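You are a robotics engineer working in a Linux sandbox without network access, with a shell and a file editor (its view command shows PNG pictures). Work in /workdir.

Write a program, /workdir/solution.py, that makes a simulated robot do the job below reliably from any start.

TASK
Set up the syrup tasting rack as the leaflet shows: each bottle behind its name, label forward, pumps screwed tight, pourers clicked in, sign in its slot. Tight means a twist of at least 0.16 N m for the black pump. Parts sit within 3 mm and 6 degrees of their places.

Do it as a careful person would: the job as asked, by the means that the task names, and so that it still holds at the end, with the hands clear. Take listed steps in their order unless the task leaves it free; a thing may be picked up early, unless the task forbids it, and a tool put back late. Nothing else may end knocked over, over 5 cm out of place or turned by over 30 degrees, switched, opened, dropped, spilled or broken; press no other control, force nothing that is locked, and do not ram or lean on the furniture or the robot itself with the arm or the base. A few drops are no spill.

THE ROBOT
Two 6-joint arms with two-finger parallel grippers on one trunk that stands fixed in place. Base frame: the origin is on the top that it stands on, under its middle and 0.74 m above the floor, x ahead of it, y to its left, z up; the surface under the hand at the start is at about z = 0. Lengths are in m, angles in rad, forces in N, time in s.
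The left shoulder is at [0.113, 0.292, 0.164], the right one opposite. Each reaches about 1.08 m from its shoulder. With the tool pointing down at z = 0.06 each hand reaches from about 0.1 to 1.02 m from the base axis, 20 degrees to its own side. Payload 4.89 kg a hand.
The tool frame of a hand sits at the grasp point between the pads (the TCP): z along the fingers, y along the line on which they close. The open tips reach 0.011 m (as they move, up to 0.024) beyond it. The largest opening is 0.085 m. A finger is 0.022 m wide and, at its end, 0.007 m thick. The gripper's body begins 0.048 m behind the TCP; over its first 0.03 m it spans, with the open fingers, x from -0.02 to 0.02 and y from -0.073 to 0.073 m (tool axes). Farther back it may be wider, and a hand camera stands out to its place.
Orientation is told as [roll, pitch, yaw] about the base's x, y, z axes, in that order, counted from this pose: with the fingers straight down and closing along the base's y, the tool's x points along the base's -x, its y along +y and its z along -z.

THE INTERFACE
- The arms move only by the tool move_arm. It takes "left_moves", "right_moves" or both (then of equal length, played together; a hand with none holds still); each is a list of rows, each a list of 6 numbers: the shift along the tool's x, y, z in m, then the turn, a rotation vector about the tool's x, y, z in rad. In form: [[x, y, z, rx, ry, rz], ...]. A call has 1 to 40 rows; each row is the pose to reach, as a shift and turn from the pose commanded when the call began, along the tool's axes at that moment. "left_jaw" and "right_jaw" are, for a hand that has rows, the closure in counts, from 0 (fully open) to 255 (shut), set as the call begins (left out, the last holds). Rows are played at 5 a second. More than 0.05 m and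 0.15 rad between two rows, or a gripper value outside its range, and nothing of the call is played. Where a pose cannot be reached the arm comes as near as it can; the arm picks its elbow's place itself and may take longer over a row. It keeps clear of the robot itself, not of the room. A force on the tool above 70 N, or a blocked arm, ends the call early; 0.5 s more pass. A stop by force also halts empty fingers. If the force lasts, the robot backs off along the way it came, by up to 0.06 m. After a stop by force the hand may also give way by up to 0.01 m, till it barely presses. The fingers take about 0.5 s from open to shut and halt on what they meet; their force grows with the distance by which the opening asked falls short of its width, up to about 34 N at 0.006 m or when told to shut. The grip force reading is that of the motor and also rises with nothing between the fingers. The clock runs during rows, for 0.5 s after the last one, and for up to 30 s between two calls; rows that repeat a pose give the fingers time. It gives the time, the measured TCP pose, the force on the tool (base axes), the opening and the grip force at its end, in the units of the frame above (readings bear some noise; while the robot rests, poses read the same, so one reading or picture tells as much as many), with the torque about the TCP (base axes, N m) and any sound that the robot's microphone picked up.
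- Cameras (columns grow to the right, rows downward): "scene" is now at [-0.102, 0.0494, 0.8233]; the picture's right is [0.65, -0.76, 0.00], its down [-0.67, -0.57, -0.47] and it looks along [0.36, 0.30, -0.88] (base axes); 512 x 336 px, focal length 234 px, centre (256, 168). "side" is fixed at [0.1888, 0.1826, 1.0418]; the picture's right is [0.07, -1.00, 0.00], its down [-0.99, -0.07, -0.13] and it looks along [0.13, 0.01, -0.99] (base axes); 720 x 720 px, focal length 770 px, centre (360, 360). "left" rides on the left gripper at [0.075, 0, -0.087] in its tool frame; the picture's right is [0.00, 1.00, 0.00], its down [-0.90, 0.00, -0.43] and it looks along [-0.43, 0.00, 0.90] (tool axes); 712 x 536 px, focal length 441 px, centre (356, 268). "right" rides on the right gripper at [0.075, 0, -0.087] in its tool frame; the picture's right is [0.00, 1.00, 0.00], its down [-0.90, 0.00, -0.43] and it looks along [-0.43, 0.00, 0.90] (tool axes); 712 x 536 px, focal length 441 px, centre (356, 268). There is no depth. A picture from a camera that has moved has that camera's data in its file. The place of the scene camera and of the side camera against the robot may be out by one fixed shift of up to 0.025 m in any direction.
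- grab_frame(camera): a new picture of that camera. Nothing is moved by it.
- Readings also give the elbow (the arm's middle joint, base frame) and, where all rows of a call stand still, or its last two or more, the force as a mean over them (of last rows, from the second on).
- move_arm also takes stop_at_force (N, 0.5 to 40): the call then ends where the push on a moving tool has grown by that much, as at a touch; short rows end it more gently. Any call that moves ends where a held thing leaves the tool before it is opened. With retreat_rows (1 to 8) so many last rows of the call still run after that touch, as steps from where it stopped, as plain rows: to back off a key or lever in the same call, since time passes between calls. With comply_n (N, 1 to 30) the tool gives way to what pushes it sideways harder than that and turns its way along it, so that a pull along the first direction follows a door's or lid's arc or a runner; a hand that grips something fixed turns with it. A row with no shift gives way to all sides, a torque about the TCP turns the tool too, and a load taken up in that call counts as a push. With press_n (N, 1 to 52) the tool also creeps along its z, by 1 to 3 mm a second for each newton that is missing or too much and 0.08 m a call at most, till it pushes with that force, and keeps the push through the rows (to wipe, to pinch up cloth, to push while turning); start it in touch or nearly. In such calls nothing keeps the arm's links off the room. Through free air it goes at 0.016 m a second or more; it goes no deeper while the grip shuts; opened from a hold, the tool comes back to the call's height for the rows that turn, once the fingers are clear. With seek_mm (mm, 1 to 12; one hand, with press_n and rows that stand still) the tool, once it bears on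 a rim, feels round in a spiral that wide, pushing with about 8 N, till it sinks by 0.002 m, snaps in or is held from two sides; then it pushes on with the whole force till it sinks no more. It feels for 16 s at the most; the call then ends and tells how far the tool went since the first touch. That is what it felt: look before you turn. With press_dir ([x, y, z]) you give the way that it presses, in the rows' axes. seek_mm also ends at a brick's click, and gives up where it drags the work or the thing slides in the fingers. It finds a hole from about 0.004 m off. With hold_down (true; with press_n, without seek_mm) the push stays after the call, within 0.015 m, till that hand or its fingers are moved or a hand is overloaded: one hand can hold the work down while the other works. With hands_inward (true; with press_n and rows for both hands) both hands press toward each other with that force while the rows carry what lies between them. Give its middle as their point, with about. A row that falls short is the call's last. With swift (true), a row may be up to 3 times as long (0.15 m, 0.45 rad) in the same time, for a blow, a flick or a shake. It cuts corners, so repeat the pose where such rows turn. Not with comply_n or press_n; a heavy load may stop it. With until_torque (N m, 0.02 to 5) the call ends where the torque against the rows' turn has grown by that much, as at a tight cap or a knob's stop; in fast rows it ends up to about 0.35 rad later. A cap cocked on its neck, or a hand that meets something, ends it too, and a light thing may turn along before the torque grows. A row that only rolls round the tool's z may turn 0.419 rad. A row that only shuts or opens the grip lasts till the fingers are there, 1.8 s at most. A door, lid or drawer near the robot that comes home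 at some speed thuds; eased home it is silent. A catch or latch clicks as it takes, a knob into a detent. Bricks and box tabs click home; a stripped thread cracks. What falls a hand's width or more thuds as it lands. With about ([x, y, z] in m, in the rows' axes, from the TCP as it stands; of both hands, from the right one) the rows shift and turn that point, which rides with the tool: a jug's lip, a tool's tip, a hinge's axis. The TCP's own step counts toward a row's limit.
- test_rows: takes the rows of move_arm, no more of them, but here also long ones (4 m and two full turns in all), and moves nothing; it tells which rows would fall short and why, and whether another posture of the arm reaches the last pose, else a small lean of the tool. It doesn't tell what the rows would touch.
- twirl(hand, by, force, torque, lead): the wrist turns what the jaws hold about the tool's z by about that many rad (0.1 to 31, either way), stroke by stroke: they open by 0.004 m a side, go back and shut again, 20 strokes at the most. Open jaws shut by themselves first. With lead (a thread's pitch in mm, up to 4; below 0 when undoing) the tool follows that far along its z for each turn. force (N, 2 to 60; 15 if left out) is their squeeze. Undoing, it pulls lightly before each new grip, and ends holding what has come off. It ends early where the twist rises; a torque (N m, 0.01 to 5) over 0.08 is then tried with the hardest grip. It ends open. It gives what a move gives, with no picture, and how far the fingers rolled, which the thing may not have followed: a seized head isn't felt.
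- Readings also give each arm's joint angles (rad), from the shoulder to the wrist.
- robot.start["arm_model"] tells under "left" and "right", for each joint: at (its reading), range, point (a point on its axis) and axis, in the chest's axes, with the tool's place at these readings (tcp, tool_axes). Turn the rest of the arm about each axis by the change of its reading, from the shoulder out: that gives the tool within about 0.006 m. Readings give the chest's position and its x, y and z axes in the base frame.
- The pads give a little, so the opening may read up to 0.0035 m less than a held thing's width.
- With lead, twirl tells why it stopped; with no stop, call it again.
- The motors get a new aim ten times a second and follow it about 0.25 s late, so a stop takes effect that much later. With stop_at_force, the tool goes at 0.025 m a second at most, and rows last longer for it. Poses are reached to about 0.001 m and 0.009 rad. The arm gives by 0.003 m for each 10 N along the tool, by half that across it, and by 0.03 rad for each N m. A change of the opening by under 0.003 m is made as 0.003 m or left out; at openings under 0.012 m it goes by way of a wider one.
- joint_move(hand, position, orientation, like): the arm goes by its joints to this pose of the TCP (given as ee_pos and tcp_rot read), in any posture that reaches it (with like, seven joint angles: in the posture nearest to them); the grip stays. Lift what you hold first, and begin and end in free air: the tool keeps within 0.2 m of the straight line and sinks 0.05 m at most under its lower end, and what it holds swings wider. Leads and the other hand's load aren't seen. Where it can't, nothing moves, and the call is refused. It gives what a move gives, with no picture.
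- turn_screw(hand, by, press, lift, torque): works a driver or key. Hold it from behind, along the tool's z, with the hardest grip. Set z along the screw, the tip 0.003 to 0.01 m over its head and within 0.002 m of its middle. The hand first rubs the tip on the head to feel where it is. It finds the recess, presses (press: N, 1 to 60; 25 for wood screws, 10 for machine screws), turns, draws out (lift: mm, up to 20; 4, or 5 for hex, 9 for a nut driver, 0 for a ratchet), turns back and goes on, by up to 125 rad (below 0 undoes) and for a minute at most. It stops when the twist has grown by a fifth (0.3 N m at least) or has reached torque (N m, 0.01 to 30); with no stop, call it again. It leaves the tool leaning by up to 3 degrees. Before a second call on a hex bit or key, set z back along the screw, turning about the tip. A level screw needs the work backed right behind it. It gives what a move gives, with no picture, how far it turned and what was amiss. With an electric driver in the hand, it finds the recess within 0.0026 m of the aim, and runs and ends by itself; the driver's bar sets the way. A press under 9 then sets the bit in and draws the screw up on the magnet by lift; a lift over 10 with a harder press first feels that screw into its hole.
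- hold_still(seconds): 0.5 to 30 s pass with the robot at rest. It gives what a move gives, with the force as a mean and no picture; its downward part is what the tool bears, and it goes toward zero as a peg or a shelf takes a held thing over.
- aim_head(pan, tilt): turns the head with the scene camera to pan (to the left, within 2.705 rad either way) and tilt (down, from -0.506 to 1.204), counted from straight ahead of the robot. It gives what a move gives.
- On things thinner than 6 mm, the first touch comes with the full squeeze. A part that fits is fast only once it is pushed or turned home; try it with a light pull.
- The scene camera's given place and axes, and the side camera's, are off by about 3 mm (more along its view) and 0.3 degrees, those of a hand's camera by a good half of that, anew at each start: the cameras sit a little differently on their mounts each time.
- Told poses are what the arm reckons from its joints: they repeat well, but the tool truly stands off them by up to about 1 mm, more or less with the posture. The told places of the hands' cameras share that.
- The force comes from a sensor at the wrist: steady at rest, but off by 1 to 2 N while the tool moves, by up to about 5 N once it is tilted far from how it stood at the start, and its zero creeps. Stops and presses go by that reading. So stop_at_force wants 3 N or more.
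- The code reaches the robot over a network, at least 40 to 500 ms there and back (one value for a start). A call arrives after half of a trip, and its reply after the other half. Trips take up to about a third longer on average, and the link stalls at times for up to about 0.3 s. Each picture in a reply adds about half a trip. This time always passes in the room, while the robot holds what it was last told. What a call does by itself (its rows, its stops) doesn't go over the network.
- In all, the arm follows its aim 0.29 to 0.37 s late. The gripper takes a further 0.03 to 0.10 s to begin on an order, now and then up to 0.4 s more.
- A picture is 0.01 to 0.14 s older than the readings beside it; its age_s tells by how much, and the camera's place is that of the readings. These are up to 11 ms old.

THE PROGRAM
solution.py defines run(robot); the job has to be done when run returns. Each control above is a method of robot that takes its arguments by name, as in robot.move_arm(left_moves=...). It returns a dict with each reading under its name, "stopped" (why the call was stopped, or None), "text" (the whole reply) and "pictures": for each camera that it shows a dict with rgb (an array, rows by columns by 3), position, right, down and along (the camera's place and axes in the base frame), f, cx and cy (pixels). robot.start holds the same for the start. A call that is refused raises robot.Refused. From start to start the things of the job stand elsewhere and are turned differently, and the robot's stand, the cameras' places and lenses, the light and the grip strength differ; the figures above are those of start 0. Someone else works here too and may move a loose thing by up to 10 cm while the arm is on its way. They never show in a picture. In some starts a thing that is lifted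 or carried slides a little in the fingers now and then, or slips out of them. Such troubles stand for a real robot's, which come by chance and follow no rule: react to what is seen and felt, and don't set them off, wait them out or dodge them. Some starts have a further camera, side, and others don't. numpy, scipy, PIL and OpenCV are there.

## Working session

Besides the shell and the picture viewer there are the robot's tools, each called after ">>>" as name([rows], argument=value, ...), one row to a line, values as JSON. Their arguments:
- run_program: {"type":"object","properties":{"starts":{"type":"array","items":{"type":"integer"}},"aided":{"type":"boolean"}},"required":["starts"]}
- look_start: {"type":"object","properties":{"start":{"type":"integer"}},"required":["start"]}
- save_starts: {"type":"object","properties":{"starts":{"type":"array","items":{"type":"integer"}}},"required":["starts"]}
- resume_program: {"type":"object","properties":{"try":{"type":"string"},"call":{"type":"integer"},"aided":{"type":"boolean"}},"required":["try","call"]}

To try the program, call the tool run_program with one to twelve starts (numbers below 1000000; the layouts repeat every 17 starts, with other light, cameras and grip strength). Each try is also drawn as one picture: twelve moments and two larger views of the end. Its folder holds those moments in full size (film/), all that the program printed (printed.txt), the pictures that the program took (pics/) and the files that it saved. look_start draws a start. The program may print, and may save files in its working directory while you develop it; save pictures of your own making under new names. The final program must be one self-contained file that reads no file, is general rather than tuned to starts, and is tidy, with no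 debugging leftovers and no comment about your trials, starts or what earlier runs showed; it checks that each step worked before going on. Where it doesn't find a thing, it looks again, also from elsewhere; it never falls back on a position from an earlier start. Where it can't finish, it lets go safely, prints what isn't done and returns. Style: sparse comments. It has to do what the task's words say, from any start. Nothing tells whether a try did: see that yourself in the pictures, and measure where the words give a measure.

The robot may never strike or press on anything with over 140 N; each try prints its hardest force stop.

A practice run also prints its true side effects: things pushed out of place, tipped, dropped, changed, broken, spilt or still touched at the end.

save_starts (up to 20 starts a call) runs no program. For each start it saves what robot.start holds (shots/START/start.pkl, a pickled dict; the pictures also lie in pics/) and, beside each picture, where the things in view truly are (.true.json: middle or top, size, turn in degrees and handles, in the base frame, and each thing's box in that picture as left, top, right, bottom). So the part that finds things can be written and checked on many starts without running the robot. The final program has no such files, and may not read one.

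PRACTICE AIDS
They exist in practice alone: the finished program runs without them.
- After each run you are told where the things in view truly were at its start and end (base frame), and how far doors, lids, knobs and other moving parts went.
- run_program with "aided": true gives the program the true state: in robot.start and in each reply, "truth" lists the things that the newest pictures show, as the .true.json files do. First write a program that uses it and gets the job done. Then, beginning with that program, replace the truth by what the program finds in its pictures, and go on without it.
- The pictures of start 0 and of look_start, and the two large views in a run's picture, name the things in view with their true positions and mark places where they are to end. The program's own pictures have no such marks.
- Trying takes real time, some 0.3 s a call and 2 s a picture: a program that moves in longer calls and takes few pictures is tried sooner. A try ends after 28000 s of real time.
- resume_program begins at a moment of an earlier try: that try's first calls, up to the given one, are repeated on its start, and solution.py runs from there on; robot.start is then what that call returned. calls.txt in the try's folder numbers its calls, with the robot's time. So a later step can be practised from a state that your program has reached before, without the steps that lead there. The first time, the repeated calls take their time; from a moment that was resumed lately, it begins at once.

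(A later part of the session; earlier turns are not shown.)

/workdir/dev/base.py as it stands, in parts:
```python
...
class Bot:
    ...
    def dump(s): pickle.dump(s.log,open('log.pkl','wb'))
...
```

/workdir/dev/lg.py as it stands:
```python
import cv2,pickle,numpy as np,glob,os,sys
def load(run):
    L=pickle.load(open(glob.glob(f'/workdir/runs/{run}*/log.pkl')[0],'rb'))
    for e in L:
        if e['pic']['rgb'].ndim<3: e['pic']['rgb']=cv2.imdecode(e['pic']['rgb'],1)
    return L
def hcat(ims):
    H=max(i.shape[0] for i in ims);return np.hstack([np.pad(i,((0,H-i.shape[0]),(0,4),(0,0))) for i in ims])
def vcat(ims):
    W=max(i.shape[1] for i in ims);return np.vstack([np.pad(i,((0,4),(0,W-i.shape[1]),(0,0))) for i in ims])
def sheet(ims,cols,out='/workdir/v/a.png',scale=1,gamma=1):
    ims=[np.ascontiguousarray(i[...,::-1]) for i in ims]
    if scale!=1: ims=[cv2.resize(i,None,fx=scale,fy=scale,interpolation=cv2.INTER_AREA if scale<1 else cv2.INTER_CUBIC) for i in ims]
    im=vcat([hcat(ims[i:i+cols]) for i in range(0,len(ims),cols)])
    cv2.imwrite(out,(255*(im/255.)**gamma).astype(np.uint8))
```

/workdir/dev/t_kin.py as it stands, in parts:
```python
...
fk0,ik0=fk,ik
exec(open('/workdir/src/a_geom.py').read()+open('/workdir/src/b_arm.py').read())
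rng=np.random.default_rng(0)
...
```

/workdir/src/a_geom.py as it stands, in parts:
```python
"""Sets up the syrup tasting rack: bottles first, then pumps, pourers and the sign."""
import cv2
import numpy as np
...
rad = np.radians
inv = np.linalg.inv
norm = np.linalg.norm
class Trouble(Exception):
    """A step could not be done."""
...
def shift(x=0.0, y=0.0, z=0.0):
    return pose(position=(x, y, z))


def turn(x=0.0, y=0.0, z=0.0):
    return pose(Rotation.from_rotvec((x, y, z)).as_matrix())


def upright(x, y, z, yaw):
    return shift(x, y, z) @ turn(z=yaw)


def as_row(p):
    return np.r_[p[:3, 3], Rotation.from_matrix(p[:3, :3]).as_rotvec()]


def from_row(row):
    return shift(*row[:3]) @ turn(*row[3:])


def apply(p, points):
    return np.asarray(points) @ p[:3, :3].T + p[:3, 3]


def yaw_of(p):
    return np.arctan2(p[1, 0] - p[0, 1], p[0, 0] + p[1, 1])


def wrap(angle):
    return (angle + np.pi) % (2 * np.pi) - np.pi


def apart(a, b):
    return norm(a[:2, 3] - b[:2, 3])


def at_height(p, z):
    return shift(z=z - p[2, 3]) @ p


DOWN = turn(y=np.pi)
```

View /workdir/v/a.png

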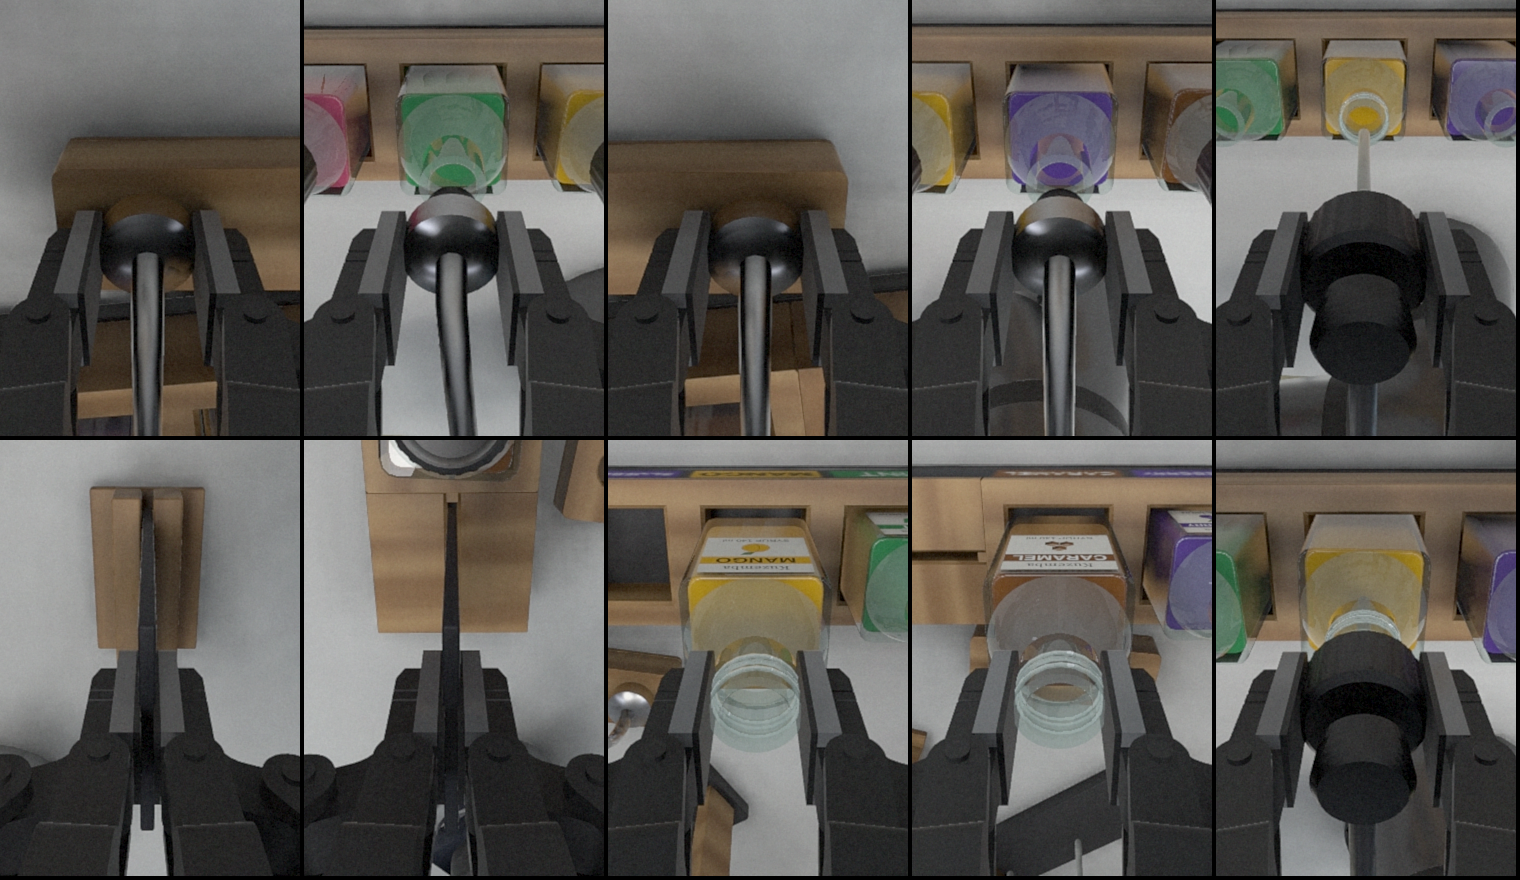

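```bash
cd /workdir && cat > src/b_arm.py <<'E'


# ---------------------------------------------------------------- arms

MIRROR = np.diag([1.0, -1, 1, 1])
FLANGE = pose(np.array([[-1.0, 0, 0], [0, 0, 1], [0, 1, 0]]))
BASE = np.array([0.06, -0.42, 0.164])
UPPER, FORE, OFFSET, WRIST, TOOL = 0.425, 0.392, 0.134, 0.1, 0.242
ROLL_LIMIT = 2.98
FULL_OPENING = 0.085
TRAVEL_Z = 0.285
LEFT_PARKED = (-2.6, 0.0, 1.4, 1.4, 1.571, -1.0)


def forward(q):
    """Tool pose of the right arm; the left arm is its mirror image."""
    return (shift(*BASE) @ turn(z=q[0]) @ shift(y=OFFSET) @ turn(y=q[1]) @ shift(z=UPPER)
            @ turn(y=q[2]) @ shift(z=FORE) @ turn(y=-q[3]) @ shift(x=WRIST) @ turn(x=-q[4])
            @ shift(y=TOOL) @ turn(y=q[5]) @ FLANGE)


def joints_for(p):
    """Joint angles of the right arm, elbow up, or None where the elbow would be about straight."""
    w = p[:3, 3] - TOOL * p[:3, 2] - BASE
    pan = np.arctan2(w[1], w[0]) - np.arcsin(OFFSET / max(np.hypot(w[0], w[1]), OFFSET))
    z, w = apply(turn(z=-pan), [p[:3, 2], w])
    tilt, pitch = np.arccos(np.clip(z[1], -1, 1)), np.arctan2(-z[0], -z[2])
    x, y = w[0] - WRIST * np.cos(pitch), w[2] + WRIST * np.sin(pitch)
    c = (x * x + y * y - UPPER ** 2 - FORE ** 2) / (2 * UPPER * FORE)
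    if abs(c) > np.cos(0.2):
        return None
    elbow = np.arccos(c)
    lift = np.arctan2(x, y) - np.arctan2(FORE * np.sin(elbow), UPPER + FORE * c)
    rest = inv(turn(z=pan) @ turn(y=pitch) @ turn(x=-tilt)) @ p @ FLANGE.T
    return np.array([wrap(pan), lift, elbow, lift + elbow - pitch, tilt, np.arctan2(rest[0, 2], rest[0, 0])])


def outward(p):
    way = p[:2, 3] - BASE[:2]
    return way / norm(way)


def eased(p, pivot=None):
    """The tool pose, leant about the pivot as far as it takes to be in reach."""
    out, centre = outward(p), shift(*(p if pivot is None else pivot)[:3, 3])
    for lean in np.arange(0, 0.9, 0.004):
        leant = centre @ turn(lean * out[1], -lean * out[0]) @ inv(centre) @ p
        if joints_for(leant) is not None:
            return leant
    raise Trouble("a place is out of reach")


def workable(p):
    q = joints_for(p)
    return q is not None and abs(q[5]) < ROLL_LIMIT


class Arm:
    """Moves one hand. Rows count from the commanded pose, which is tracked in `aim`."""

    def __init__(self, robot, hand, reading):
        self.robot, self.hand, self.reading = robot, hand, reading
        self.aim = self.pose()

    def read(self, name):
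        return np.array(self.reading[f"{self.hand}_{name}"])

    def pose(self):
        return pose(Rotation.from_euler("xyz", self.read("tcp_rot")).as_matrix(), self.read("ee_pos")) @ DOWN

    def joints(self):
        return np.delete(self.read("joint angles"), 2)

    def heard(self, sound):
        return any(sound in line for line in self.reading["text"].splitlines() if line.startswith("heard"))

    def play(self, poses, opening=None, **options):
        """Plays tool poses as rows; returns why the robot stopped, or None."""
        for i in range(0, len(poses), 22):
            part = poses[i:i + 22]
            order = {f"{self.hand}_moves": [as_row(inv(self.aim) @ p).tolist() for p in part]}
            if opening is not None:
                order[f"{self.hand}_jaw"] = int(round(255 * (1 - opening / FULL_OPENING)))
            self.reading = self.robot.move_arm(**order, **options)
            stopped = self.reading["stopped"]
            error = as_row(inv(part[-1]) @ self.pose())
            if stopped or "press_n" in options or norm(error[:3]) > 0.015:
                self.aim = self.pose()
            else:
                free = norm(self.read("contact_force")) < 6
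                self.aim = part[-1] @ from_row(error * (0.25 if free else 0))
            if stopped:
                return stopped
        return None

    def jaws(self, opening):
        self.play([self.aim] * 3, opening)
        return float(self.read("opening"))

    def follow(self, path, step=0.036, **options):
        """Plays path(t), t from 0 to 1, in as many rows as the limits ask."""
        count = 1
        while True:
            poses = [path(k / count) for k in range(1, count + 1)]
            steps = np.array([as_row(inv(a) @ b) for a, b in zip([path(0)] + poses, poses)])
            excess = max(norm(steps[:, :3], axis=1).max() / step, norm(steps[:, 3:], axis=1).max() / 0.12)
            if excess <= 1 or count > 150:
                return self.play(poses, **options)
            count = max(count + 1, int(count * min(excess, 3)))

    def line(self, goal, pivot=None, **options):
        """Straight to the goal, the wrist turning the way that its range allows."""
        start, now, then = self.aim, self.joints(), joints_for(eased(goal, pivot))
        yaws = [yaw_of(p @ DOWN) for p in (start, goal)]
        swing = wrap(yaws[1] - yaws[0])
        if abs(now[5] - swing + then[0] - now[0]) > 3.04 and abs(then[5]) < 3.04:
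            swing -= 2 * np.pi * np.sign(then[5] - now[5] + swing) * 1
        first, last = (pose((turn(z=-yaw) @ p)[:3, :3]) for yaw, p in zip(yaws, (start, goal)))
        tilt = as_row(inv(first) @ last)
        return self.follow(lambda t: eased(
            upright(*(start[:3, 3] + t * (goal[:3, 3] - start[:3, 3])), yaws[0] + t * swing)
            @ first @ from_row(tilt * t), pivot), **options)

    def rise(self, z=TRAVEL_Z, **options):
        return self.line(at_height(self.aim, z), **options) if self.aim[2, 3] < z - 0.003 else None

    def travel(self, goal, z=TRAVEL_Z, pivot=None, **options):
        """Up, across and down to the goal; returns why the robot stopped, or None."""
        stopped = self.rise(z) or self.line(at_height(goal, max(z, goal[2, 3])), **options)
        return stopped or (self.line(goal, pivot) if goal[2, 3] < z - 0.003 else None)


def park_left(robot, reading):
    left = Arm(robot, "left", reading)
    start = left.joints()
    if left.follow(lambda t: MIRROR @ forward(start + t * (LEFT_PARKED - start)) @ MIRROR):
        raise Trouble("the left arm cannot get out of the way")
    return left.reading
E
python3 - <<'E'
import re
s=open('/workdir/src/b_arm.py').read()
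s=s.replace('''        swing = wrap(yaws[1] - yaws[0])
        if abs(now[5] - swing + then[0] - now[0]) > 3.04 and abs(then[5]) < 3.04:
            swing -= 2 * np.pi * np.sign(then[5] - now[5] + swing) * 1
''','''        swing = wrap(yaws[1] - yaws[0])
        if abs(swing) > 0.1 or apart(start, goal) > 0.03:
            swing += 2 * np.pi * round((then[0] - then[5] - now[0] + now[5] - swing) / (2 * np.pi))
''')
open('/workdir/src/b_arm.py','w').write(s)
E
cat > src/c_parts.py <<'E'


# ---------------------------------------------------------------- the parts
# Each thing's frame has its front along -y. Columns (x, y, radius, top) stand for its bulk.

POCKETS = (-0.180, -0.108, -0.036, 0.036, 0.108)
SLOT = 0.183
FLAVOURS = ("rose", "mint", "mango", "blueberry", "caramel")


def row_of_columns(half, radius, top):
    return [(x, 0, radius, top) for x in np.linspace(-half, half, int(2 * half / radius) + 2)]


@dataclass(frozen=True)
class Kind:
    grip: float         # TCP above the origin
    facing: tuple       # tool yaws in the part's frame in degrees, best first
    opening: float
    width: float
    rest: float         # origin above the table where it is supplied
    seat: float         # origin above the table where it bears in the rack
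    depth: float        # how far it goes in
    columns: list


BOTTLE = Kind(0.118, (90, 75, 105, 60, 120), 0.050, 0.024, 0.0, 0.010, 0.030,
              [(0, 0, 0.033, 0.088), (0, 0, 0.013, 0.112)])
PUMP = Kind(0.026, (-90, -110, -70, 90, 70, 110), 0.055, 0.034, 0.103, 0.1142, 0.088,
            [(0, 0, 0.017, 0.022), (0, 0, 0.011, 0.042), (0, -0.025, 0.006, 0.042), (0, -0.042, 0.006, 0.042)])
POURER = Kind(0.025, (-90, -110, -70, -130, -50, -150, -30, -170, -10, 170, 10), 0.044, 0.028, 0.025, 0.123, 0.018,
              [(0, 0, 0.014, 0.016), (0, -0.008, 0.011, 0.058)])
SIGN = Kind(0.106, (0, 180), 0.030, 0.004, 0.006, 0.010, 0.030, row_of_columns(0.029, 0.004, 0.110))

RACK_COLUMNS = row_of_columns(0.18, 0.042, 0.040)
STAND_COLUMNS = row_of_columns(0.075, 0.024, 0.103)
ROBOT_COLUMNS = [(0, 0, 0.03, 1.0), (BASE[0], -BASE[1], 0.06, 0.23)]


@dataclass(eq=False)
class Part:
    name: str
    kind: Kind
    along: float                # its place along the rack
    pose: np.ndarray = None
    done: bool = False


def placed_columns(p, columns):
    columns = np.array(columns, float)
    return np.c_[apply(p, columns[:, [0, 1, 3]]), columns[:, 2]]


def hand_points(opening):
    """Points on the outside of the fingers, the gripper and its camera, in the tool frame."""
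    finger = opening / 2 + 0.012
    slices = [(0.011, finger - 0.004, 0.022), (0.011, finger, 0.0), (0.015, finger + 0.008, -0.022),
              (0.02, finger / 2 + 0.04, -0.036), (0.02, 0.073, -0.048)]
    points = [(i * x, j * y, z) for x, y, z in slices for i in (-1, 0, 1) for j in (-1, 1)]
    points += [(i * 0.02, y, -0.048) for i in (-1, 1) for y in np.linspace(-0.06, 0.06, 9)]
    points += [(0.042 * np.cos(a), 0.042 * np.sin(a), -0.074) for a in np.arange(16) * np.pi / 8]
    points += [(x, y, -0.072) for x in (0.055, 0.075, 0.097) for y in (-0.024, -0.008, 0.008, 0.024)]
    return np.array(points)


def clearance(tool, opening, columns):
    points = apply(tool, hand_points(opening))[:, None]
    beside = norm(points[..., :2] - columns[:, :2], axis=2) - columns[:, 3]
    return np.maximum(beside, points[..., 2] - columns[:, 2]).min()
E
sed -i 's/^import cv2$/from dataclasses import dataclass\n\nimport cv2/' src/a_geom.py
cat > dev/aid2.py <<'E'

import pickle
def truth_pose(t):
    n=t['name'];c=t['centre'];P=upright(*c,rad(t['yaw']))
    if 'bottle' in n: return P@shift(z=-0.056)
    if n=='black pump': return P@shift(0,0.014,0.0195)
    if n=='steel pourer': return P@shift(0,0.0015,-0.020)
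    if n=='tasting sign': return P@shift(z=-0.055)
    if n=='pump stand': return at_height(P,0)@turn(z=np.pi/2)
    return at_height(P,0)
class Job:
    def __init__(s, robot):
        s.robot=robot;s.log=[]; s.T=robot.start['truth'];s.rng=np.random.default_rng()
        s.arm=Arm(robot,'right',park_left(robot,robot.aim_head(pan=-0.6,tilt=1.0)))
        s.parts=[Part(n,BOTTLE,x) for n,x in zip(FLAVOURS,POCKETS)]+[Part('black pump',PUMP,x) for x in POCKETS[::2]]+[Part('steel pourer',POURER,x) for x in POCKETS[1::2]]+[Part('tasting sign',SIGN,SLOT)]
    def snap(s,tag,part=None):
        arm=s.arm
        g=s.robot.grab_frame(camera=arm.hand);s.T=g['truth'];pic=dict(g['pictures'][arm.hand])
        pic['rgb']=cv2.imencode('.png',pic['rgb'])[1]
        s.log.append(dict(tag=tag,cam=arm.hand,pic=pic,tool=arm.pose(),opening=float(arm.read('opening')),truth=s.T,part=part and part.name,along=part and part.along,time=arm.reading['time']))
        for t in s.T:
            if t['name']=='tasting rack':
                P=truth_pose(t)
                if hasattr(s,'rack') and apart(P,s.rack)>0.003: s.note('RACK MOVED',tag,s.rack[:2,3],P[:2,3])
                s.rack=P
            if t['name']=='pump stand': s.stand=truth_pose(t)
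    def near(s,part,where):
        c=[(truth_pose(t),t) for t in s.T if part.name in t['name']]
        if not c: return None,None
        return min(c,key=lambda a:norm(a[0][:3,3]-where[:3,3]))
    def note(s,*a): print('%5.1f'%s.arm.reading['time'],*a)
    def view(s,cam,az,off):
        R=turn(z=rad(az))@turn(y=0.444-off)@DOWN
        st=s.arm.travel(shift(*cam)@R@shift(-0.075,0,0.087))
        if st: s.note('view',st)
        s.snap('survey')
    def survey(s):
        seen={}
        for v in [((0.20,0.20,0.45),-45,0.2),((0.24,0.03,0.45),45,0.2),((0.42,0.26,0.45),70,0.2),((0.36,0.10,0.45),135,0.2),((0.36,0.24,0.43),205,0.3)]:
            s.view(*v)
            for t in s.T: seen[(t['name'],tuple(t['centre']))]=t
        left=list(seen.values())
        for p in s.parts:
            t=[t for t in left if p.name in t['name']][0];left.remove(t);p.pose=truth_pose(t)
    def seat(s,part): return s.rack@shift(part.along,0,part.kind.seat)
    def columns(s,part):
        return np.vstack([placed_columns(p.pose,p.kind.columns) for p in s.parts if p is not part]+[placed_columns(s.rack,RACK_COLUMNS),placed_columns(s.stand,STAND_COLUMNS),placed_columns(np.eye(4),ROBOT_COLUMNS)])
    def plan(s,part,goal):
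        k=part.kind;cols=s.columns(part);best=None
        for rank,a in enumerate(k.facing):
            grip=upright(0,0,k.grip,rad(a))@DOWN
            if workable(part.pose@grip) and workable(goal@grip) and (k is not BOTTLE or joints_for(shift(z=0.02)@part.pose@grip) is not None):
                far=cols[norm(cols[:,:2]-goal[:2,3],axis=1)>0.005]
                c=min(clearance(part.pose@grip,k.opening,cols),clearance(goal@grip,k.opening,far))
                sc=min(c,0.008)-0.0005*rank
                if best is None or sc>best[0]: best=(sc,grip,a,c)
        if best and (best[2]!=k.facing[0] or best[3]<0.006): s.note('plan',part.name,best[2],round(best[3]*1000,1))
        return best and best[1]
    def leant(s,part):
        out=outward(part.pose);g=shift(*part.pose[:3,3])@upright(0,0,0.106,np.arctan2(-out[1],-out[0])+0.17)
        for lean in np.arange(0.15,0.8,0.05):
            tool=g@turn(y=lean)@shift(z=0.012)@DOWN
            if joints_for(shift(z=0.12)@tool) is not None: break
        s.note('leant',part.name,round(lean,2),norm(part.pose[:2,3]-BASE[:2]).round(3),joints_for(tool).round(2))
        return inv(part.pose)@tool
    def held(s,part,grip,tag):
        arm=s.arm;s.snap(tag,part)
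        P,t=s.near(part,arm.pose()@inv(grip))
        if P is None: s.note('held: not in view',part.name);return grip
        E=arm.pose()@inv(grip);d=P[:3,3]-(E@shift(z={BOTTLE.grip:0.056,SIGN.grip:0.055}.get(part.kind.grip,0)))[:3,3]+(0,0,{BOTTLE.grip:0.056,SIGN.grip:0.055}.get(part.kind.grip,0))
        d=arm.pose()[:3,:3].T@d;dy=wrap(yaw_of(P)-yaw_of(E));et=np.degrees(np.arccos(min(E[2,2],1)))
        if norm(d)>0.0025 or abs(dy)>0.03 or abs(t['tilt']-et)>1.3: s.note('   held',part.name,tag,(d*1000).round(1),'yaw',np.degrees(dy).round(1),'tilt',t['tilt'],et.round(1))
        if tag=='gripped': return inv(P)@arm.pose()
        if part.kind is BOTTLE and tag=='over' and et<1 and t['tilt']<1: return inv(P)@arm.pose()
        return turn(z=-dy)@grip if part.kind is BOTTLE and tag=='over' else grip
    def take(s,part,goal):
        k=part.kind;arm=s.arm
        for attempt in range(5):
            grip=s.plan(part,goal);direct=grip is not None
            if not direct:
                if k is not BOTTLE: raise Trouble('no grip for '+part.name)
                grip=s.leant(part)
            st=arm.travel(at_height(part.pose@grip,0.20),z=0.24,opening=k.opening)
            if st: s.note('travel',st)
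            s.snap('hover' if direct else 'hover leant',part)
            P,t=s.near(part,part.pose);old,part.pose=part.pose,P
            if t['tilt']>5: raise Trouble(f'{part.name} tilted {t}')
            if apart(old,P)>0.004 or abs(wrap(yaw_of(old)-yaw_of(P)))>0.1: s.note('MOVED at hover',part.name,old[:3,3].round(3),P[:3,3].round(3),np.degrees(wrap(yaw_of(P)-yaw_of(old))).round());continue
            tool=P@grip
            st=arm.line(tool,step=0.01,stop_at_force=5)
            s.snap('around',part)
            P,t=s.near(part,part.pose);old,part.pose=part.pose,P
            if st or apart(old,P)>0.004: s.note('MOVED at grip',part.name,st and st[:40],arm.pose()[:3,3].round(3),old[:3,3].round(3),P[:3,3].round(3));arm.rise(0.2);continue
            o=arm.jaws(0.0)
            if abs(o-k.width)>0.004: s.note('bad grip',part.name,o);arm.jaws(k.opening);arm.rise(0.2);continue
            grip=s.held(part,grip,'gripped')
            st=arm.line(shift(z=k.depth+0.01)@arm.aim,step=0.012) or arm.rise()
            if st: s.lost(part,'lift',st);continue
            s.held(part,grip,'lifted')
            return grip,direct
        raise Trouble('could not take '+part.name)
    def lost(s,part,when,st):
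        arm=s.arm;s.note('LOST',when,part.name,st[:110],arm.pose()[:3,3].round(3),arm.read('opening'),[l for l in arm.reading['text'].splitlines() if l.startswith('heard')])
        arm.reading=s.robot.hold_still(seconds=1);arm.jaws(part.kind.opening);arm.rise();s.snap('lost',part);P,t=s.near(part,arm.pose());s.note(t and {k:t[k] for k in('centre','yaw','tilt')})
        if P is not None: part.pose=P
    def lower(s,part,grip,goal):
        k=part.kind;arm=s.arm;pivot=shift(z=k.depth-(0.08 if k is PUMP else 0))@goal
        pivot=at_height(goal,0.122 if k in(PUMP,POURER) else 0.04)
        for dx,dy in ((0,0),(1.3,0),(-1.3,0),(2.6,0),(-2.6,0),(0,2),(0,-2)):
            g=goal@shift(dx/1000,dy/1000)
            arm.line(shift(z=k.depth+0.006)@g@grip,pivot)
            st=arm.line(shift(z=-0.006)@g@grip,pivot,step=0.006,stop_at_force=5)
            dz=(arm.pose()@inv(grip))[2,3]-goal[2,3]
            if abs(dz)>0.0025 or not st: s.note('seat',part.name,dx,dy,'dz',round(dz*1000,1),st and st[:40],arm.read('contact_force'),arm.read('torque'))
            if st and 'force' not in st: return st
            if dz<0.006: return None
            arm.line(shift(z=0.005)@arm.aim,pivot)
        raise Trouble('not seated')
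    def put(s,part,grip):
        k=part.kind;arm=s.arm
        wrong=turn(z=s.rng.choice([0,0,1])*s.rng.uniform(-0.25,0.25)) if k in(PUMP,POURER) else np.eye(4)
        st=arm.travel(shift(z=k.depth+0.015)@s.seat(part)@wrong@grip,pivot=at_height(s.seat(part),0.122 if k in(PUMP,POURER) else 0.04))
        if st: s.lost(part,'carry',st);return False
        grip=s.held(part,grip,'over')
        st=s.lower(part,grip,s.seat(part)@wrong)
        if st: s.lost(part,'lower',st);return False
        if k in(PUMP,POURER):
            for i in range(3):
                arm.jaws(k.opening);grip=upright(0,0,k.grip,-np.pi/2)@DOWN
                arm.rise(0.2);arm.line(at_height(s.seat(part)@grip,0.2));s.snap('loose',part)
                P,t=s.near(part,s.seat(part));err=wrap(yaw_of(P)-yaw_of(s.rack));d=as_row(inv(s.seat(part))@P)
                if t['tilt']>1 or abs(d[2])>0.0015 or i: s.note('loose',part.name,(d[:3]*1000).round(1),np.degrees(err).round(),t['tilt'])
                st=arm.line(s.seat(part)@turn(z=err)@grip,step=0.01,stop_at_force=5)
                if st: s.note('regrip stop',st[:40])
                arm.jaws(0);s.snap('regripped',part)
                if abs(err)<0.04: break
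                arm.line(shift(z=0.006)@arm.aim);F=arm.read('contact_force')[2]
                arm.line(shift(z=0.006)@s.seat(part)@grip)
                arm.line(shift(z=-0.006)@s.seat(part)@grip,step=0.004,stop_at_force=4);s.note('turned',part.name,np.degrees(err).round(),'F',F)
        if k is PUMP: s.screw(part)
        if k is POURER:
            for i in range(9):
                arm.line(shift(z=-0.002)@arm.aim)
                if arm.heard('snap'): break
            else: s.note('no snap',arm.read('contact_force'))
            arm.line(shift(z=0.002*i)@arm.aim)
        arm.jaws(k.opening)
        arm.rise(0.2);s.snap('placed',part)
        P,t=s.near(part,s.seat(part));part.pose=P;d=as_row(inv(s.seat(part))@P)
        if norm(d[:2])>0.002 or abs(d[5])>0.04 or (k is PUMP and d[2]>-0.008): s.note('placed',part.name,(d[:3]*1000).round(1),np.degrees(d[5]).round(1),t['tilt'])
        return True
    def screw(s,part):
        arm=s.arm;roll=arm.joints()[5]
        end=np.clip(roll,-2.95+np.pi/2,2.95-np.pi/2)+np.pi/2
        left=6*np.pi;seat=s.seat(part)
        while True:
            roll=arm.joints()[5]
            by=min(end-roll,left+0.3);a=arm.aim;n=int(by/(0.2 if by>left-0.5 else 0.4))+1
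            st=arm.play([a@turn(z=by*i/n) for i in range(1,n+1)],press_n=4,until_torque=0.12)
            left-=arm.joints()[5]-roll
            if st or left<0.3: break
            F=arm.read('contact_force')
            if norm(F[:2])>6: s.note('side force',F)
            a=upright(seat[0,3],seat[1,3],seat[2,3]+0.026-0.003*(6*np.pi-left)/2/np.pi,yaw_of(arm.aim@DOWN))@DOWN
            up=shift(z=0.042)@a
            st=arm.play([arm.aim]*3+[eased(shift(z=0.021)@a),eased(up)],opening=0.055) or arm.line(up@turn(z=-np.pi)) or arm.line(a@turn(z=-np.pi),step=0.01,stop_at_force=6)
            if st: s.note('regrip',st)
            arm.jaws(0)
        T=[]
        for i in range(14):
            arm.line(arm.aim@turn(z=0.035));T.append(float(arm.read('torque')[2]))
            if abs(T[-1])>0.4: break
        arm.line(arm.aim@turn(z=-0.05))
        if not 5<np.degrees(left)<20 or abs(T[-1])<0.4: s.note('screwed left',np.degrees(left).round(),st and st[:30],T)
    def work(s):
        s.survey();arm=s.arm;spots=[]
        order=sorted(s.parts[:5],key=lambda p:norm(p.pose[:2,3]-BASE[:2]))+s.parts[5:]
        for part in order:
            for attempt in range(4):
                grip,direct=s.take(part,s.seat(part))
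                if not direct:
                    spot=shift(*(spots[0][:3,3]-part.pose[:3,3]))@part.pose
                    st=arm.travel(shift(z=0.02)@spot@grip)
                    if st: s.lost(part,'relay',st);continue
                    arm.line(shift(z=-0.008)@spot@grip,step=0.006,stop_at_force=5);arm.jaws(0.05);arm.rise(0.2);s.snap('relayed',part);part.pose,t=s.near(part,spot)
                    if t['tilt']>1 or apart(part.pose,spot)>0.003: s.note('relayed',t)
                    continue
                first=part.pose
                if s.put(part,grip): spots.append(first);break
        for x in(-0.11,0.09):
            st=arm.travel(s.rack@upright(x,-0.03,0.27,np.pi/2)@DOWN);s.snap('final')
def run(robot):
    job=Job(robot)
    try: job.work()
    except Trouble as e: job.note('TROUBLE',e)
    finally: pickle.dump(job.log,open('log.pkl','wb'))
E
cat src/a_geom.py src/b_arm.py src/c_parts.py dev/aid2.py > solution.py; python3 -c "
exec(open('/workdir/solution.py').read())
print(joints_for(upright(.4,.3,.118,1)@DOWN))"
```

```text
[ 0.96052145  0.80267181  1.0241911   1.82686291  1.57079633 -0.03947855]
```

>>> run_program(starts=[55,60,64,62], aided=true)

```text
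start 55: the program ran to its end; ended at 61 s after 32 calls; force stops 0; side effects: none; picture: runs/015_start55/film.png
truly, at the start (base frame, m): tasting rack middle [0.179, 0.306, 0.02], turned -141.0 degrees; rose sample bottle middle [0.395, 0.309, 0.056], turned -123.0 degrees; mint sample bottle middle [0.424, 0.195, 0.056], turned -131.0 degrees; mango sample bottle middle [0.348, 0.228, 0.056], turned -152.0 degrees; blueberry sample bottle middle [0.426, 0.394, 0.056], turned -107.0 degrees; caramel sample bottle middle [0.493, 0.142, 0.056], turned -151.0 degrees; tasting sign middle [0.113, 0.044, 0.061], turned -146.0 degrees; black pump middle [0.39, 0.04, 0.084], turned 15.0 degrees; black pump middle [0.324, 0.022, 0.084], turned 15.0 degrees; black pump middle [0.258, 0.005, 0.084], turned 15.0 degrees; steel pourer middle [0.234, 0.202, 0.045], turned -127.0 degrees; steel pourer middle [0.194, 0.149, 0.045], turned -127.0 degrees; pump stand middle [0.321, 0.036, 0.052], turned -75.0 degrees; leaflet middle [0.629, 0.053, 0.133], turned -136.0 degrees; pourer block middle [0.215, 0.175, 0.013], turned -127.0 degrees; sign rest middle [0.113, 0.044, 0.013], turned -146.0 degrees
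truly, at the end (base frame, m): tasting rack middle [0.179, 0.306, 0.02], turned -141.0 degrees; rose sample bottle middle [0.395, 0.309, 0.056], turned -123.0 degrees; mint sample bottle middle [0.424, 0.195, 0.056], turned -131.0 degrees; mango sample bottle middle [0.279, 0.154, 0.025], turned 95.0 degrees; blueberry sample bottle middle [0.426, 0.394, 0.056], turned -107.0 degrees; caramel sample bottle middle [0.493, 0.142, 0.056], turned -151.0 degrees; tasting sign middle [0.113, 0.044, 0.061], turned -146.0 degrees; black pump middle [0.39, 0.04, 0.084], turned 15.0 degrees; black pump middle [0.324, 0.022, 0.084], turned 15.0 degrees; black pump middle [0.258, 0.005, 0.084], turned 15.0 degrees; steel pourer middle [0.222, 0.204, 0.045], turned -123.0 degrees; steel pourer middle [0.186, 0.149, 0.045], turned -123.0 degrees; pourer block middle [0.205, 0.175, 0.013], turned -123.0 degrees; pump stand middle [0.321, 0.036, 0.052], turned -75.0 degrees; sign rest middle [0.113, 0.044, 0.013], turned -146.0 degrees; leaflet middle [0.629, 0.053, 0.133], turned -136.0 degrees
 45.9 LOST lift mango stopped in row 4 (right hand): the held thing left the tool; the commanded pose is now the measured one [0.348 0.228 0.267] 0.0 []
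 50.2 {'centre': [0.279, 0.154, 0.025], 'yaw': 95.0, 'tilt': 90}
 60.5 TROUBLE mango tilted {'name': 'mango sample bottle', 'centre': [0.279, 0.154, 0.025], 'size': [0.05, 0.05, 0.112], 'yaw': 95.0, 'tilt': 90, 'foot_top_z': [0.0, 0.05]}

start 60: the program ran to its end; ended at 743 s after 451 calls; force stops 0; side effects: none; picture: runs/015_start60/film.png
truly, at the start (base frame, m): tasting rack middle [0.218, 0.285, 0.02], turned -148.0 degrees; rose sample bottle middle [0.432, 0.271, 0.056], turned -135.0 degrees; mint sample bottle middle [0.423, 0.101, 0.056], turned 165.0 degrees; mango sample bottle middle [0.358, 0.188, 0.056], turned -135.0 degrees; blueberry sample bottle middle [0.48, 0.336, 0.056], turned -124.0 degrees; caramel sample bottle middle [0.515, 0.162, 0.056], turned -126.0 degrees; tasting sign middle [0.19, 0.043, 0.061], turned -129.0 degrees; black pump middle [0.293, 0.008, 0.084], turned 54.0 degrees; black pump middle [0.254, -0.048, 0.084], turned 54.0 degrees; black pump middle [0.214, -0.103, 0.084], turned 54.0 degrees; steel pourer middle [0.297, 0.152, 0.045], turned -134.0 degrees; steel pourer middle [0.251, 0.105, 0.045], turned -134.0 degrees; leaflet middle [0.605, -0.001, 0.133], turned -125.0 degrees; pump stand middle [0.242, -0.039, 0.052], turned -36.0 degrees; pourer block middle [0.275, 0.127, 0.013], turned -134.0 degrees; sign rest middle [0.19, 0.043, 0.013], turned -129.0 degrees
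truly, at the end (base frame, m): tasting rack middle [0.218, 0.285, 0.02], turned -148.0 degrees; rose sample bottle middle [0.371, 0.381, 0.066], turned -149.0 degrees; mint sample bottle middle [0.31, 0.342, 0.066], turned -148.0 degrees; mango sample bottle middle [0.249, 0.304, 0.066], turned -148.0 degrees; blueberry sample bottle middle [0.188, 0.266, 0.066], turned -148.0 degrees; caramel sample bottle middle [0.127, 0.227, 0.066], turned -148.0 degrees; tasting sign middle [0.063, 0.187, 0.065], turned -148.0 degrees; black pump middle [0.363, 0.393, 0.086], turned -149.0 degrees; black pump middle [0.242, 0.316, 0.086], turned -149.0 degrees; black pump middle [0.12, 0.24, 0.086], turned -148.0 degrees; steel pourer middle [0.309, 0.344, 0.142], turned -148.0 degrees; steel pourer middle [0.187, 0.267, 0.143], turned -148.0 degrees; pourer block middle [0.276, 0.127, 0.013], turned -134.0 degrees; sign rest middle [0.19, 0.043, 0.013], turned -129.0 degrees; pump stand middle [0.242, -0.039, 0.052], turned -36.0 degrees
 72.2    held mango over [0.4 0.8 5.4] yaw -0.1 tilt 1 0.3
 75.6 seat mango 0 0 dz 4.9 stopped in row 8 (right hand): the force [-0.1  0.  -1.6] [ 0.15  0.01 -0.02]
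 97.0    held caramel over [ 0.4 -0.   5.8] yaw 0.2 tilt 0 0.2
150.9 plan black pump -90 4.5
296.3 plan black pump -90 4.5
321.8    held black pump over [ 2.7 -1.9 -2.7] yaw 0.6 tilt 3 0.2
327.9 seat black pump 0 0 dz -3.3 stopped in row 17 (right hand): the forc [-0.5  0.5  1.7] [0.03 0.11 0.01]
340.2 turned black pump 9.0 F 0.4
343.8 loose black pump [-0.8  0.4  0.3] 0.0 0
456.5 plan black pump -90 4.5
481.9    held black pump over [ 2.4 -1.9 -2.5] yaw 0.2 tilt 3 0.1
488.0 seat black pump 0 0 dz -3.1 stopped in row 17 (right hand): the forc [-0.9  0.5  1.3] [-0.09 -0.01  0.03]
499.7 turned black pump 6.0 F -0.1
503.3 loose black pump [-1.4  1.6  0.3] 0.0 0
620.0 plan steel pourer -50 17.7
662.4 plan steel pourer -130 9.9
702.8 no snap [-3.8 -2.6 20.4]
708.4 plan tasting sign 180 31.0

start 64: the program ran to its end; ended at 882 s after 462 calls; force stops 0; side effects: none; picture: runs/015_start64/film.png
truly, at the start (base frame, m): tasting rack middle [0.234, 0.283, 0.02], turned -130.0 degrees; rose sample bottle middle [0.408, 0.288, 0.056], turned -130.0 degrees; mint sample bottle middle [0.448, 0.124, 0.056], turned -138.0 degrees; mango sample bottle middle [0.372, 0.215, 0.056], turned -129.0 degrees; blueberry sample bottle middle [0.516, 0.377, 0.056], turned -121.0 degrees; caramel sample bottle middle [0.543, 0.229, 0.056], turned 6.0 degrees; tasting sign middle [0.16, 0.008, 0.061], turned -117.0 degrees; black pump middle [0.377, 0.058, 0.084], turned 55.0 degrees; black pump middle [0.338, 0.002, 0.084], turned 55.0 degrees; black pump middle [0.299, -0.054, 0.084], turned 55.0 degrees; steel pourer middle [0.272, 0.149, 0.045], turned -151.0 degrees; steel pourer middle [0.215, 0.116, 0.045], turned -151.0 degrees; pump stand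 middle [0.327, 0.01, 0.052], turned -35.0 degrees; pourer block middle [0.244, 0.131, 0.013], turned -151.0 degrees; sign rest middle [0.16, 0.008, 0.013], turned -117.0 degrees; leaflet middle [0.72, 0.087, 0.133], turned -137.0 degrees
truly, at the end (base frame, m): tasting rack middle [0.234, 0.283, 0.02], turned -130.0 degrees; rose sample bottle middle [0.349, 0.42, 0.066], turned -130.0 degrees; mint sample bottle middle [0.304, 0.366, 0.066], turned -130.0 degrees; mango sample bottle middle [0.257, 0.31, 0.066], turned -131.0 degrees; blueberry sample bottle middle [0.211, 0.254, 0.066], turned -130.0 degrees; caramel sample bottle middle [0.165, 0.2, 0.066], turned -131.0 degrees; tasting sign middle [0.116, 0.143, 0.065], turned -130.0 degrees; black pump middle [0.338, 0.429, 0.086], turned -130.0 degrees; black pump middle [0.246, 0.32, 0.086], turned -131.0 degrees; black pump middle [0.154, 0.209, 0.086], turned -130.0 degrees; steel pourer middle [0.302, 0.367, 0.143], turned -129.0 degrees; steel pourer middle [0.21, 0.255, 0.143], turned -130.0 degrees; pourer block middle [0.244, 0.131, 0.013], turned -151.0 degrees; sign rest middle [0.159, 0.009, 0.013], turned -117.0 degrees; pump stand middle [0.327, 0.01, 0.052], turned -35.0 degrees
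151.9 leant blueberry 0.25 0.918 [0.88 1.02 0.71 1.96 1.49 2.81]
210.1 plan black pump -90 4.5
373.5 plan black pump -90 4.5
544.2 plan black pump -90 4.5
714.7 plan steel pourer -50 16.5
763.9 no snap [-3.6 -4.5 23.8]
812.4 turned steel pourer 9.0 F 0.2
816.9 loose steel pourer [ 0.1  0.5 -0. ] 0.0 0
833.2 no snap [-1.  -2.2 24.1]
839.5 plan tasting sign 180 34.9

start 62: the program ran to its end; ended at 836 s after 476 calls; force stops 0; side effects: none; picture: runs/015_start62/film.png
truly, at the start (base frame, m): tasting rack middle [0.2, 0.231, 0.02], turned -139.0 degrees; rose sample bottle middle [0.426, 0.267, 0.056], turned -120.0 degrees; mint sample bottle middle [0.467, 0.165, 0.056], turned 177.0 degrees; mango sample bottle middle [0.367, 0.205, 0.056], turned -143.0 degrees; blueberry sample bottle middle [0.449, 0.442, 0.056], turned -112.0 degrees; caramel sample bottle middle [0.507, 0.237, 0.056], turned -125.0 degrees; tasting sign middle [0.161, 0.001, 0.061], turned -135.0 degrees; black pump middle [0.326, 0.007, 0.084], turned 42.0 degrees; black pump middle [0.275, -0.038, 0.084], turned 42.0 degrees; black pump middle [0.225, -0.083, 0.084], turned 42.0 degrees; steel pourer middle [0.289, 0.155, 0.045], turned -137.0 degrees; steel pourer middle [0.24, 0.11, 0.045], turned -137.0 degrees; leaflet middle [0.572, 0.016, 0.133], turned -139.0 degrees; pump stand middle [0.266, -0.027, 0.052], turned -48.0 degrees; pourer block middle [0.266, 0.132, 0.013], turned -137.0 degrees; sign rest middle [0.161, 0.001, 0.013], turned -135.0 degrees
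truly, at the end (base frame, m): tasting rack middle [0.2, 0.231, 0.02], turned -139.0 degrees; rose sample bottle middle [0.337, 0.349, 0.066], turned -140.0 degrees; mint sample bottle middle [0.282, 0.302, 0.066], turned -138.0 degrees; mango sample bottle middle [0.227, 0.254, 0.066], turned -141.0 degrees; blueberry sample bottle middle [0.173, 0.208, 0.066], turned -138.0 degrees; caramel sample bottle middle [0.118, 0.161, 0.066], turned -141.0 degrees; tasting sign middle [0.061, 0.113, 0.065], turned -139.0 degrees; black pump middle [0.328, 0.36, 0.086], turned -140.0 degrees; black pump middle [0.219, 0.266, 0.086], turned -143.0 degrees; black pump middle [0.109, 0.172, 0.086], turned -140.0 degrees; steel pourer middle [0.281, 0.303, 0.142], turned -140.0 degrees; steel pourer middle [0.172, 0.209, 0.142], turned -139.0 degrees; pourer block middle [0.265, 0.131, 0.013], turned -138.0 degrees; sign rest middle [0.16, 0.002, 0.013], turned -135.0 degrees; pump stand middle [0.266, -0.027, 0.052], turned -48.0 degrees
134.0 leant blueberry 0.35 0.946 [0.97 1.05 0.69 2.07 1.46 2.82]
186.2 plan black pump -90 4.5
343.0 plan black pump -90 4.5
503.5 placed black pump [-0.3  0.  -8.7] -4.0 0
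503.5 plan black pump -90 4.5
551.1 turned black pump 3.0 F -0.9
555.1 loose black pump [ 0.  -0.4  0.3] 0.0 0
678.4 plan steel pourer -50 18.3
717.8 turned steel pourer -3.0 F -3.6
721.8 loose steel pourer [-0.3  0.3  0. ] -1.0 0
773.6 turned steel pourer -6.0 F -3.8
777.5 loose steel pourer [-0.4 -0.3  0. ] 0.0 0
818.6 placed tasting sign [-0.7 -2.1  0. ] 0.0 0
```

```bash
cd /workdir
python3 - <<'E'
exec(open('/workdir/dev/lg.py').read())
L=load('015_start60')
pick=lambda n,tags:[e['pic']['rgb'][100:,206:506] for e in L if e['part']==n and e['tag'] in tags]
a=pick('black pump',('lifted','over'))[2:4]+pick('black pump',('loose',))[1:2]+pick('mango',('lifted','over'))
M=load('015_start55')
b=[cv2.resize(e['pic']['rgb'],None,fx=.7,fy=.7,interpolation=cv2.INTER_AREA) for e in M if e['tag'] in('lost','hover')][1:]
b+=[cv2.resize(e['pic']['rgb'],None,fx=.7,fy=.7,interpolation=cv2.INTER_AREA) for e in L if e['tag']=='loose' and e['part']=='steel pourer'][:1]
im=vcat([hcat(a),hcat(b)]);sheet([im],1,gamma=.75)
for e in L:
    if e['part']=='black pump' and e['tag'] in('lifted','over'):
        print(e['tag'],e['tool'][:3,3].round(4),[(t['centre'],t['yaw'],t['tilt'],t['foot_top_z']) for t in e['truth'] if t['name']=='black pump' and t['centre'][2]>.12])
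E
sed -n 14,26p runs/015_start55/calls.txt
```

```text
lifted [0.2814 0.0162 0.2853] [([0.293, 0.008, 0.239], 54.0, 0, [0.178, 0.299])]
over [0.3715 0.3795 0.2444] [([0.365, 0.392, 0.198], -148.0, 1, [0.137, 0.259])]
lifted [ 0.2419 -0.0399  0.2849] [([0.254, -0.048, 0.24], 54.0, 0, [0.179, 0.3])]
over [0.2498 0.3041 0.2432] [([0.243, 0.314, 0.201], -139.0, 3, [0.139, 0.263])]
lifted [ 0.2027 -0.0944  0.2848] [([0.214, -0.102, 0.239], 54.0, 0, [0.178, 0.3])]
over [0.127  0.2286 0.2438] [([0.121, 0.238, 0.201], -142.0, 3, [0.139, 0.264])]
14 26.0 s grab_frame
15 31.3 s move_arm
16 35.4 s move_arm
17 36.6 s move_arm
18 36.7 s grab_frame
19 40.8 s move_arm
20 41.0 s grab_frame
21 42.7 s move_arm
22 42.9 s grab_frame
23 44.5 s move_arm
24 45.9 s move_arm
25 47.5 s hold_still
26 49.3 s move_arm
```

View /workdir/v/a.png

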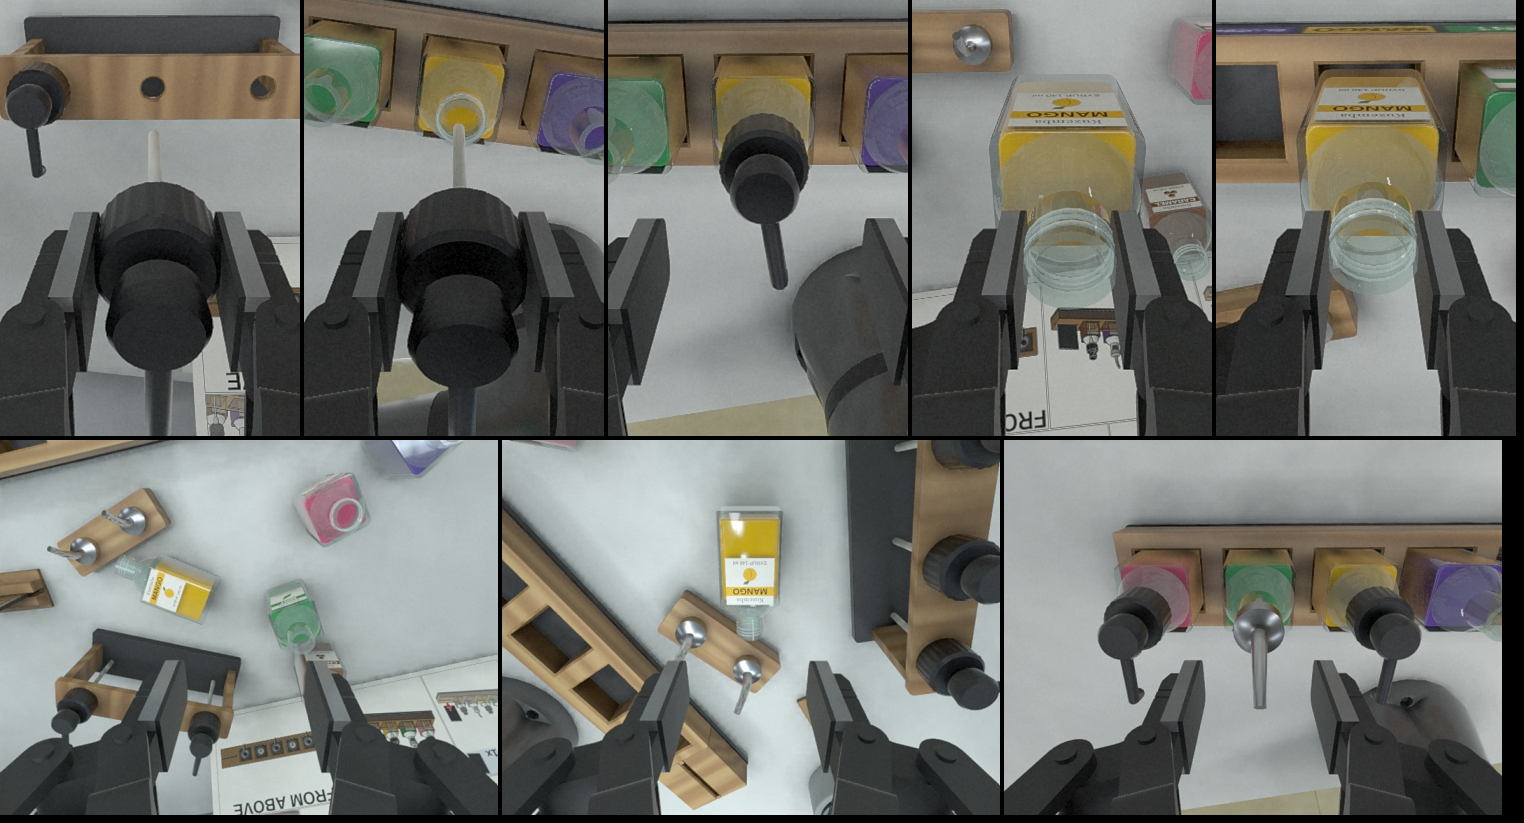

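```bash
cd /workdir && python3 - <<'E'
s=open('dev/aid2.py').read()
a=s.index("        if k in(PUMP,POURER):\n            for i in range(3):");b=s.index("        arm.jaws(k.opening)\n        arm.rise(0.2);s.snap('placed',part)")
s=s[:a]+'''        if k is POURER:
            arm.jaws(k.opening);tool=s.seat(part)@upright(0,0,0.045,-np.pi/2)@DOWN
            arm.line(tool);arm.jaws(0.014)
            arm.line(shift(z=-0.016)@tool,step=0.004,stop_at_force=4);z0=arm.pose()[2,3]
            for i in range(10):
                arm.line(shift(z=-0.002)@arm.aim)
                if arm.heard('snap'): break
            s.note('push',arm.heard('snap'),i,round(z0,4),arm.pose()[2,3].round(4),arm.read('contact_force'),arm.read('opening'))
            arm.line(shift(z=0.004)@tool)
'''+s[b:]
s=s.replace("wrong=turn(z=s.rng.choice([0,0,1])*s.rng.uniform(-0.25,0.25)) if k in(PUMP,POURER) else np.eye(4)","wrong=np.eye(4)")
s=s.replace("or (k is PUMP and d[2]>-0.008)","").replace("if best and (best[2]!=k.facing[0] or best[3]<0.006)","if best and best[3]<0.003")
s=s.replace("            s.held(part,grip,'lifted')\n","")
s=s.replace("arm.rise(0.2);s.snap('placed',part)\n        P,t=s.near(part,s.seat(part));part.pose=P;d=as_row(inv(s.seat(part))@P)\n        if norm(d[:2])>0.002 or abs(d[5])>0.04 : s.note('placed',part.name,(d[:3]*1000).round(1),np.degrees(d[5]).round(1),t['tilt'])","part.pose=s.seat(part)")
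s=s.replace("if t['tilt']>5: raise Trouble(f'{part.name} tilted {t}')","if t['tilt']>5 or abs(P[2,3]-k.rest)>.01: raise Trouble(f'{part.name} fallen')")
s=s.replace("                grip,direct=s.take(part,s.seat(part))\n","                if part.kind in(PUMP,POURER) and not [p for p in s.parts[:5] if p.along==part.along][0].done: break\n                try: grip,direct=s.take(part,s.seat(part))\n                except Trouble as e: s.note(e);break\n")
s=s.replace("spots.append(first);break","spots.append(first);part.done=True;break")
s=s.replace("    s.note('leant'","    0 and s.note('leant'")
s=s.replace("        for x in(-0.11,0.09):\n            st=arm.travel(s.rack@upright(x,-0.03,0.27,np.pi/2)@DOWN);s.snap('final')\n","")
open('dev/aid3.py','w').write(s)
E
cat src/a_geom.py src/b_arm.py src/c_parts.py dev/aid3.py > solution.py; python3 -m py_compile solution.py
```

```text
(no output)
```

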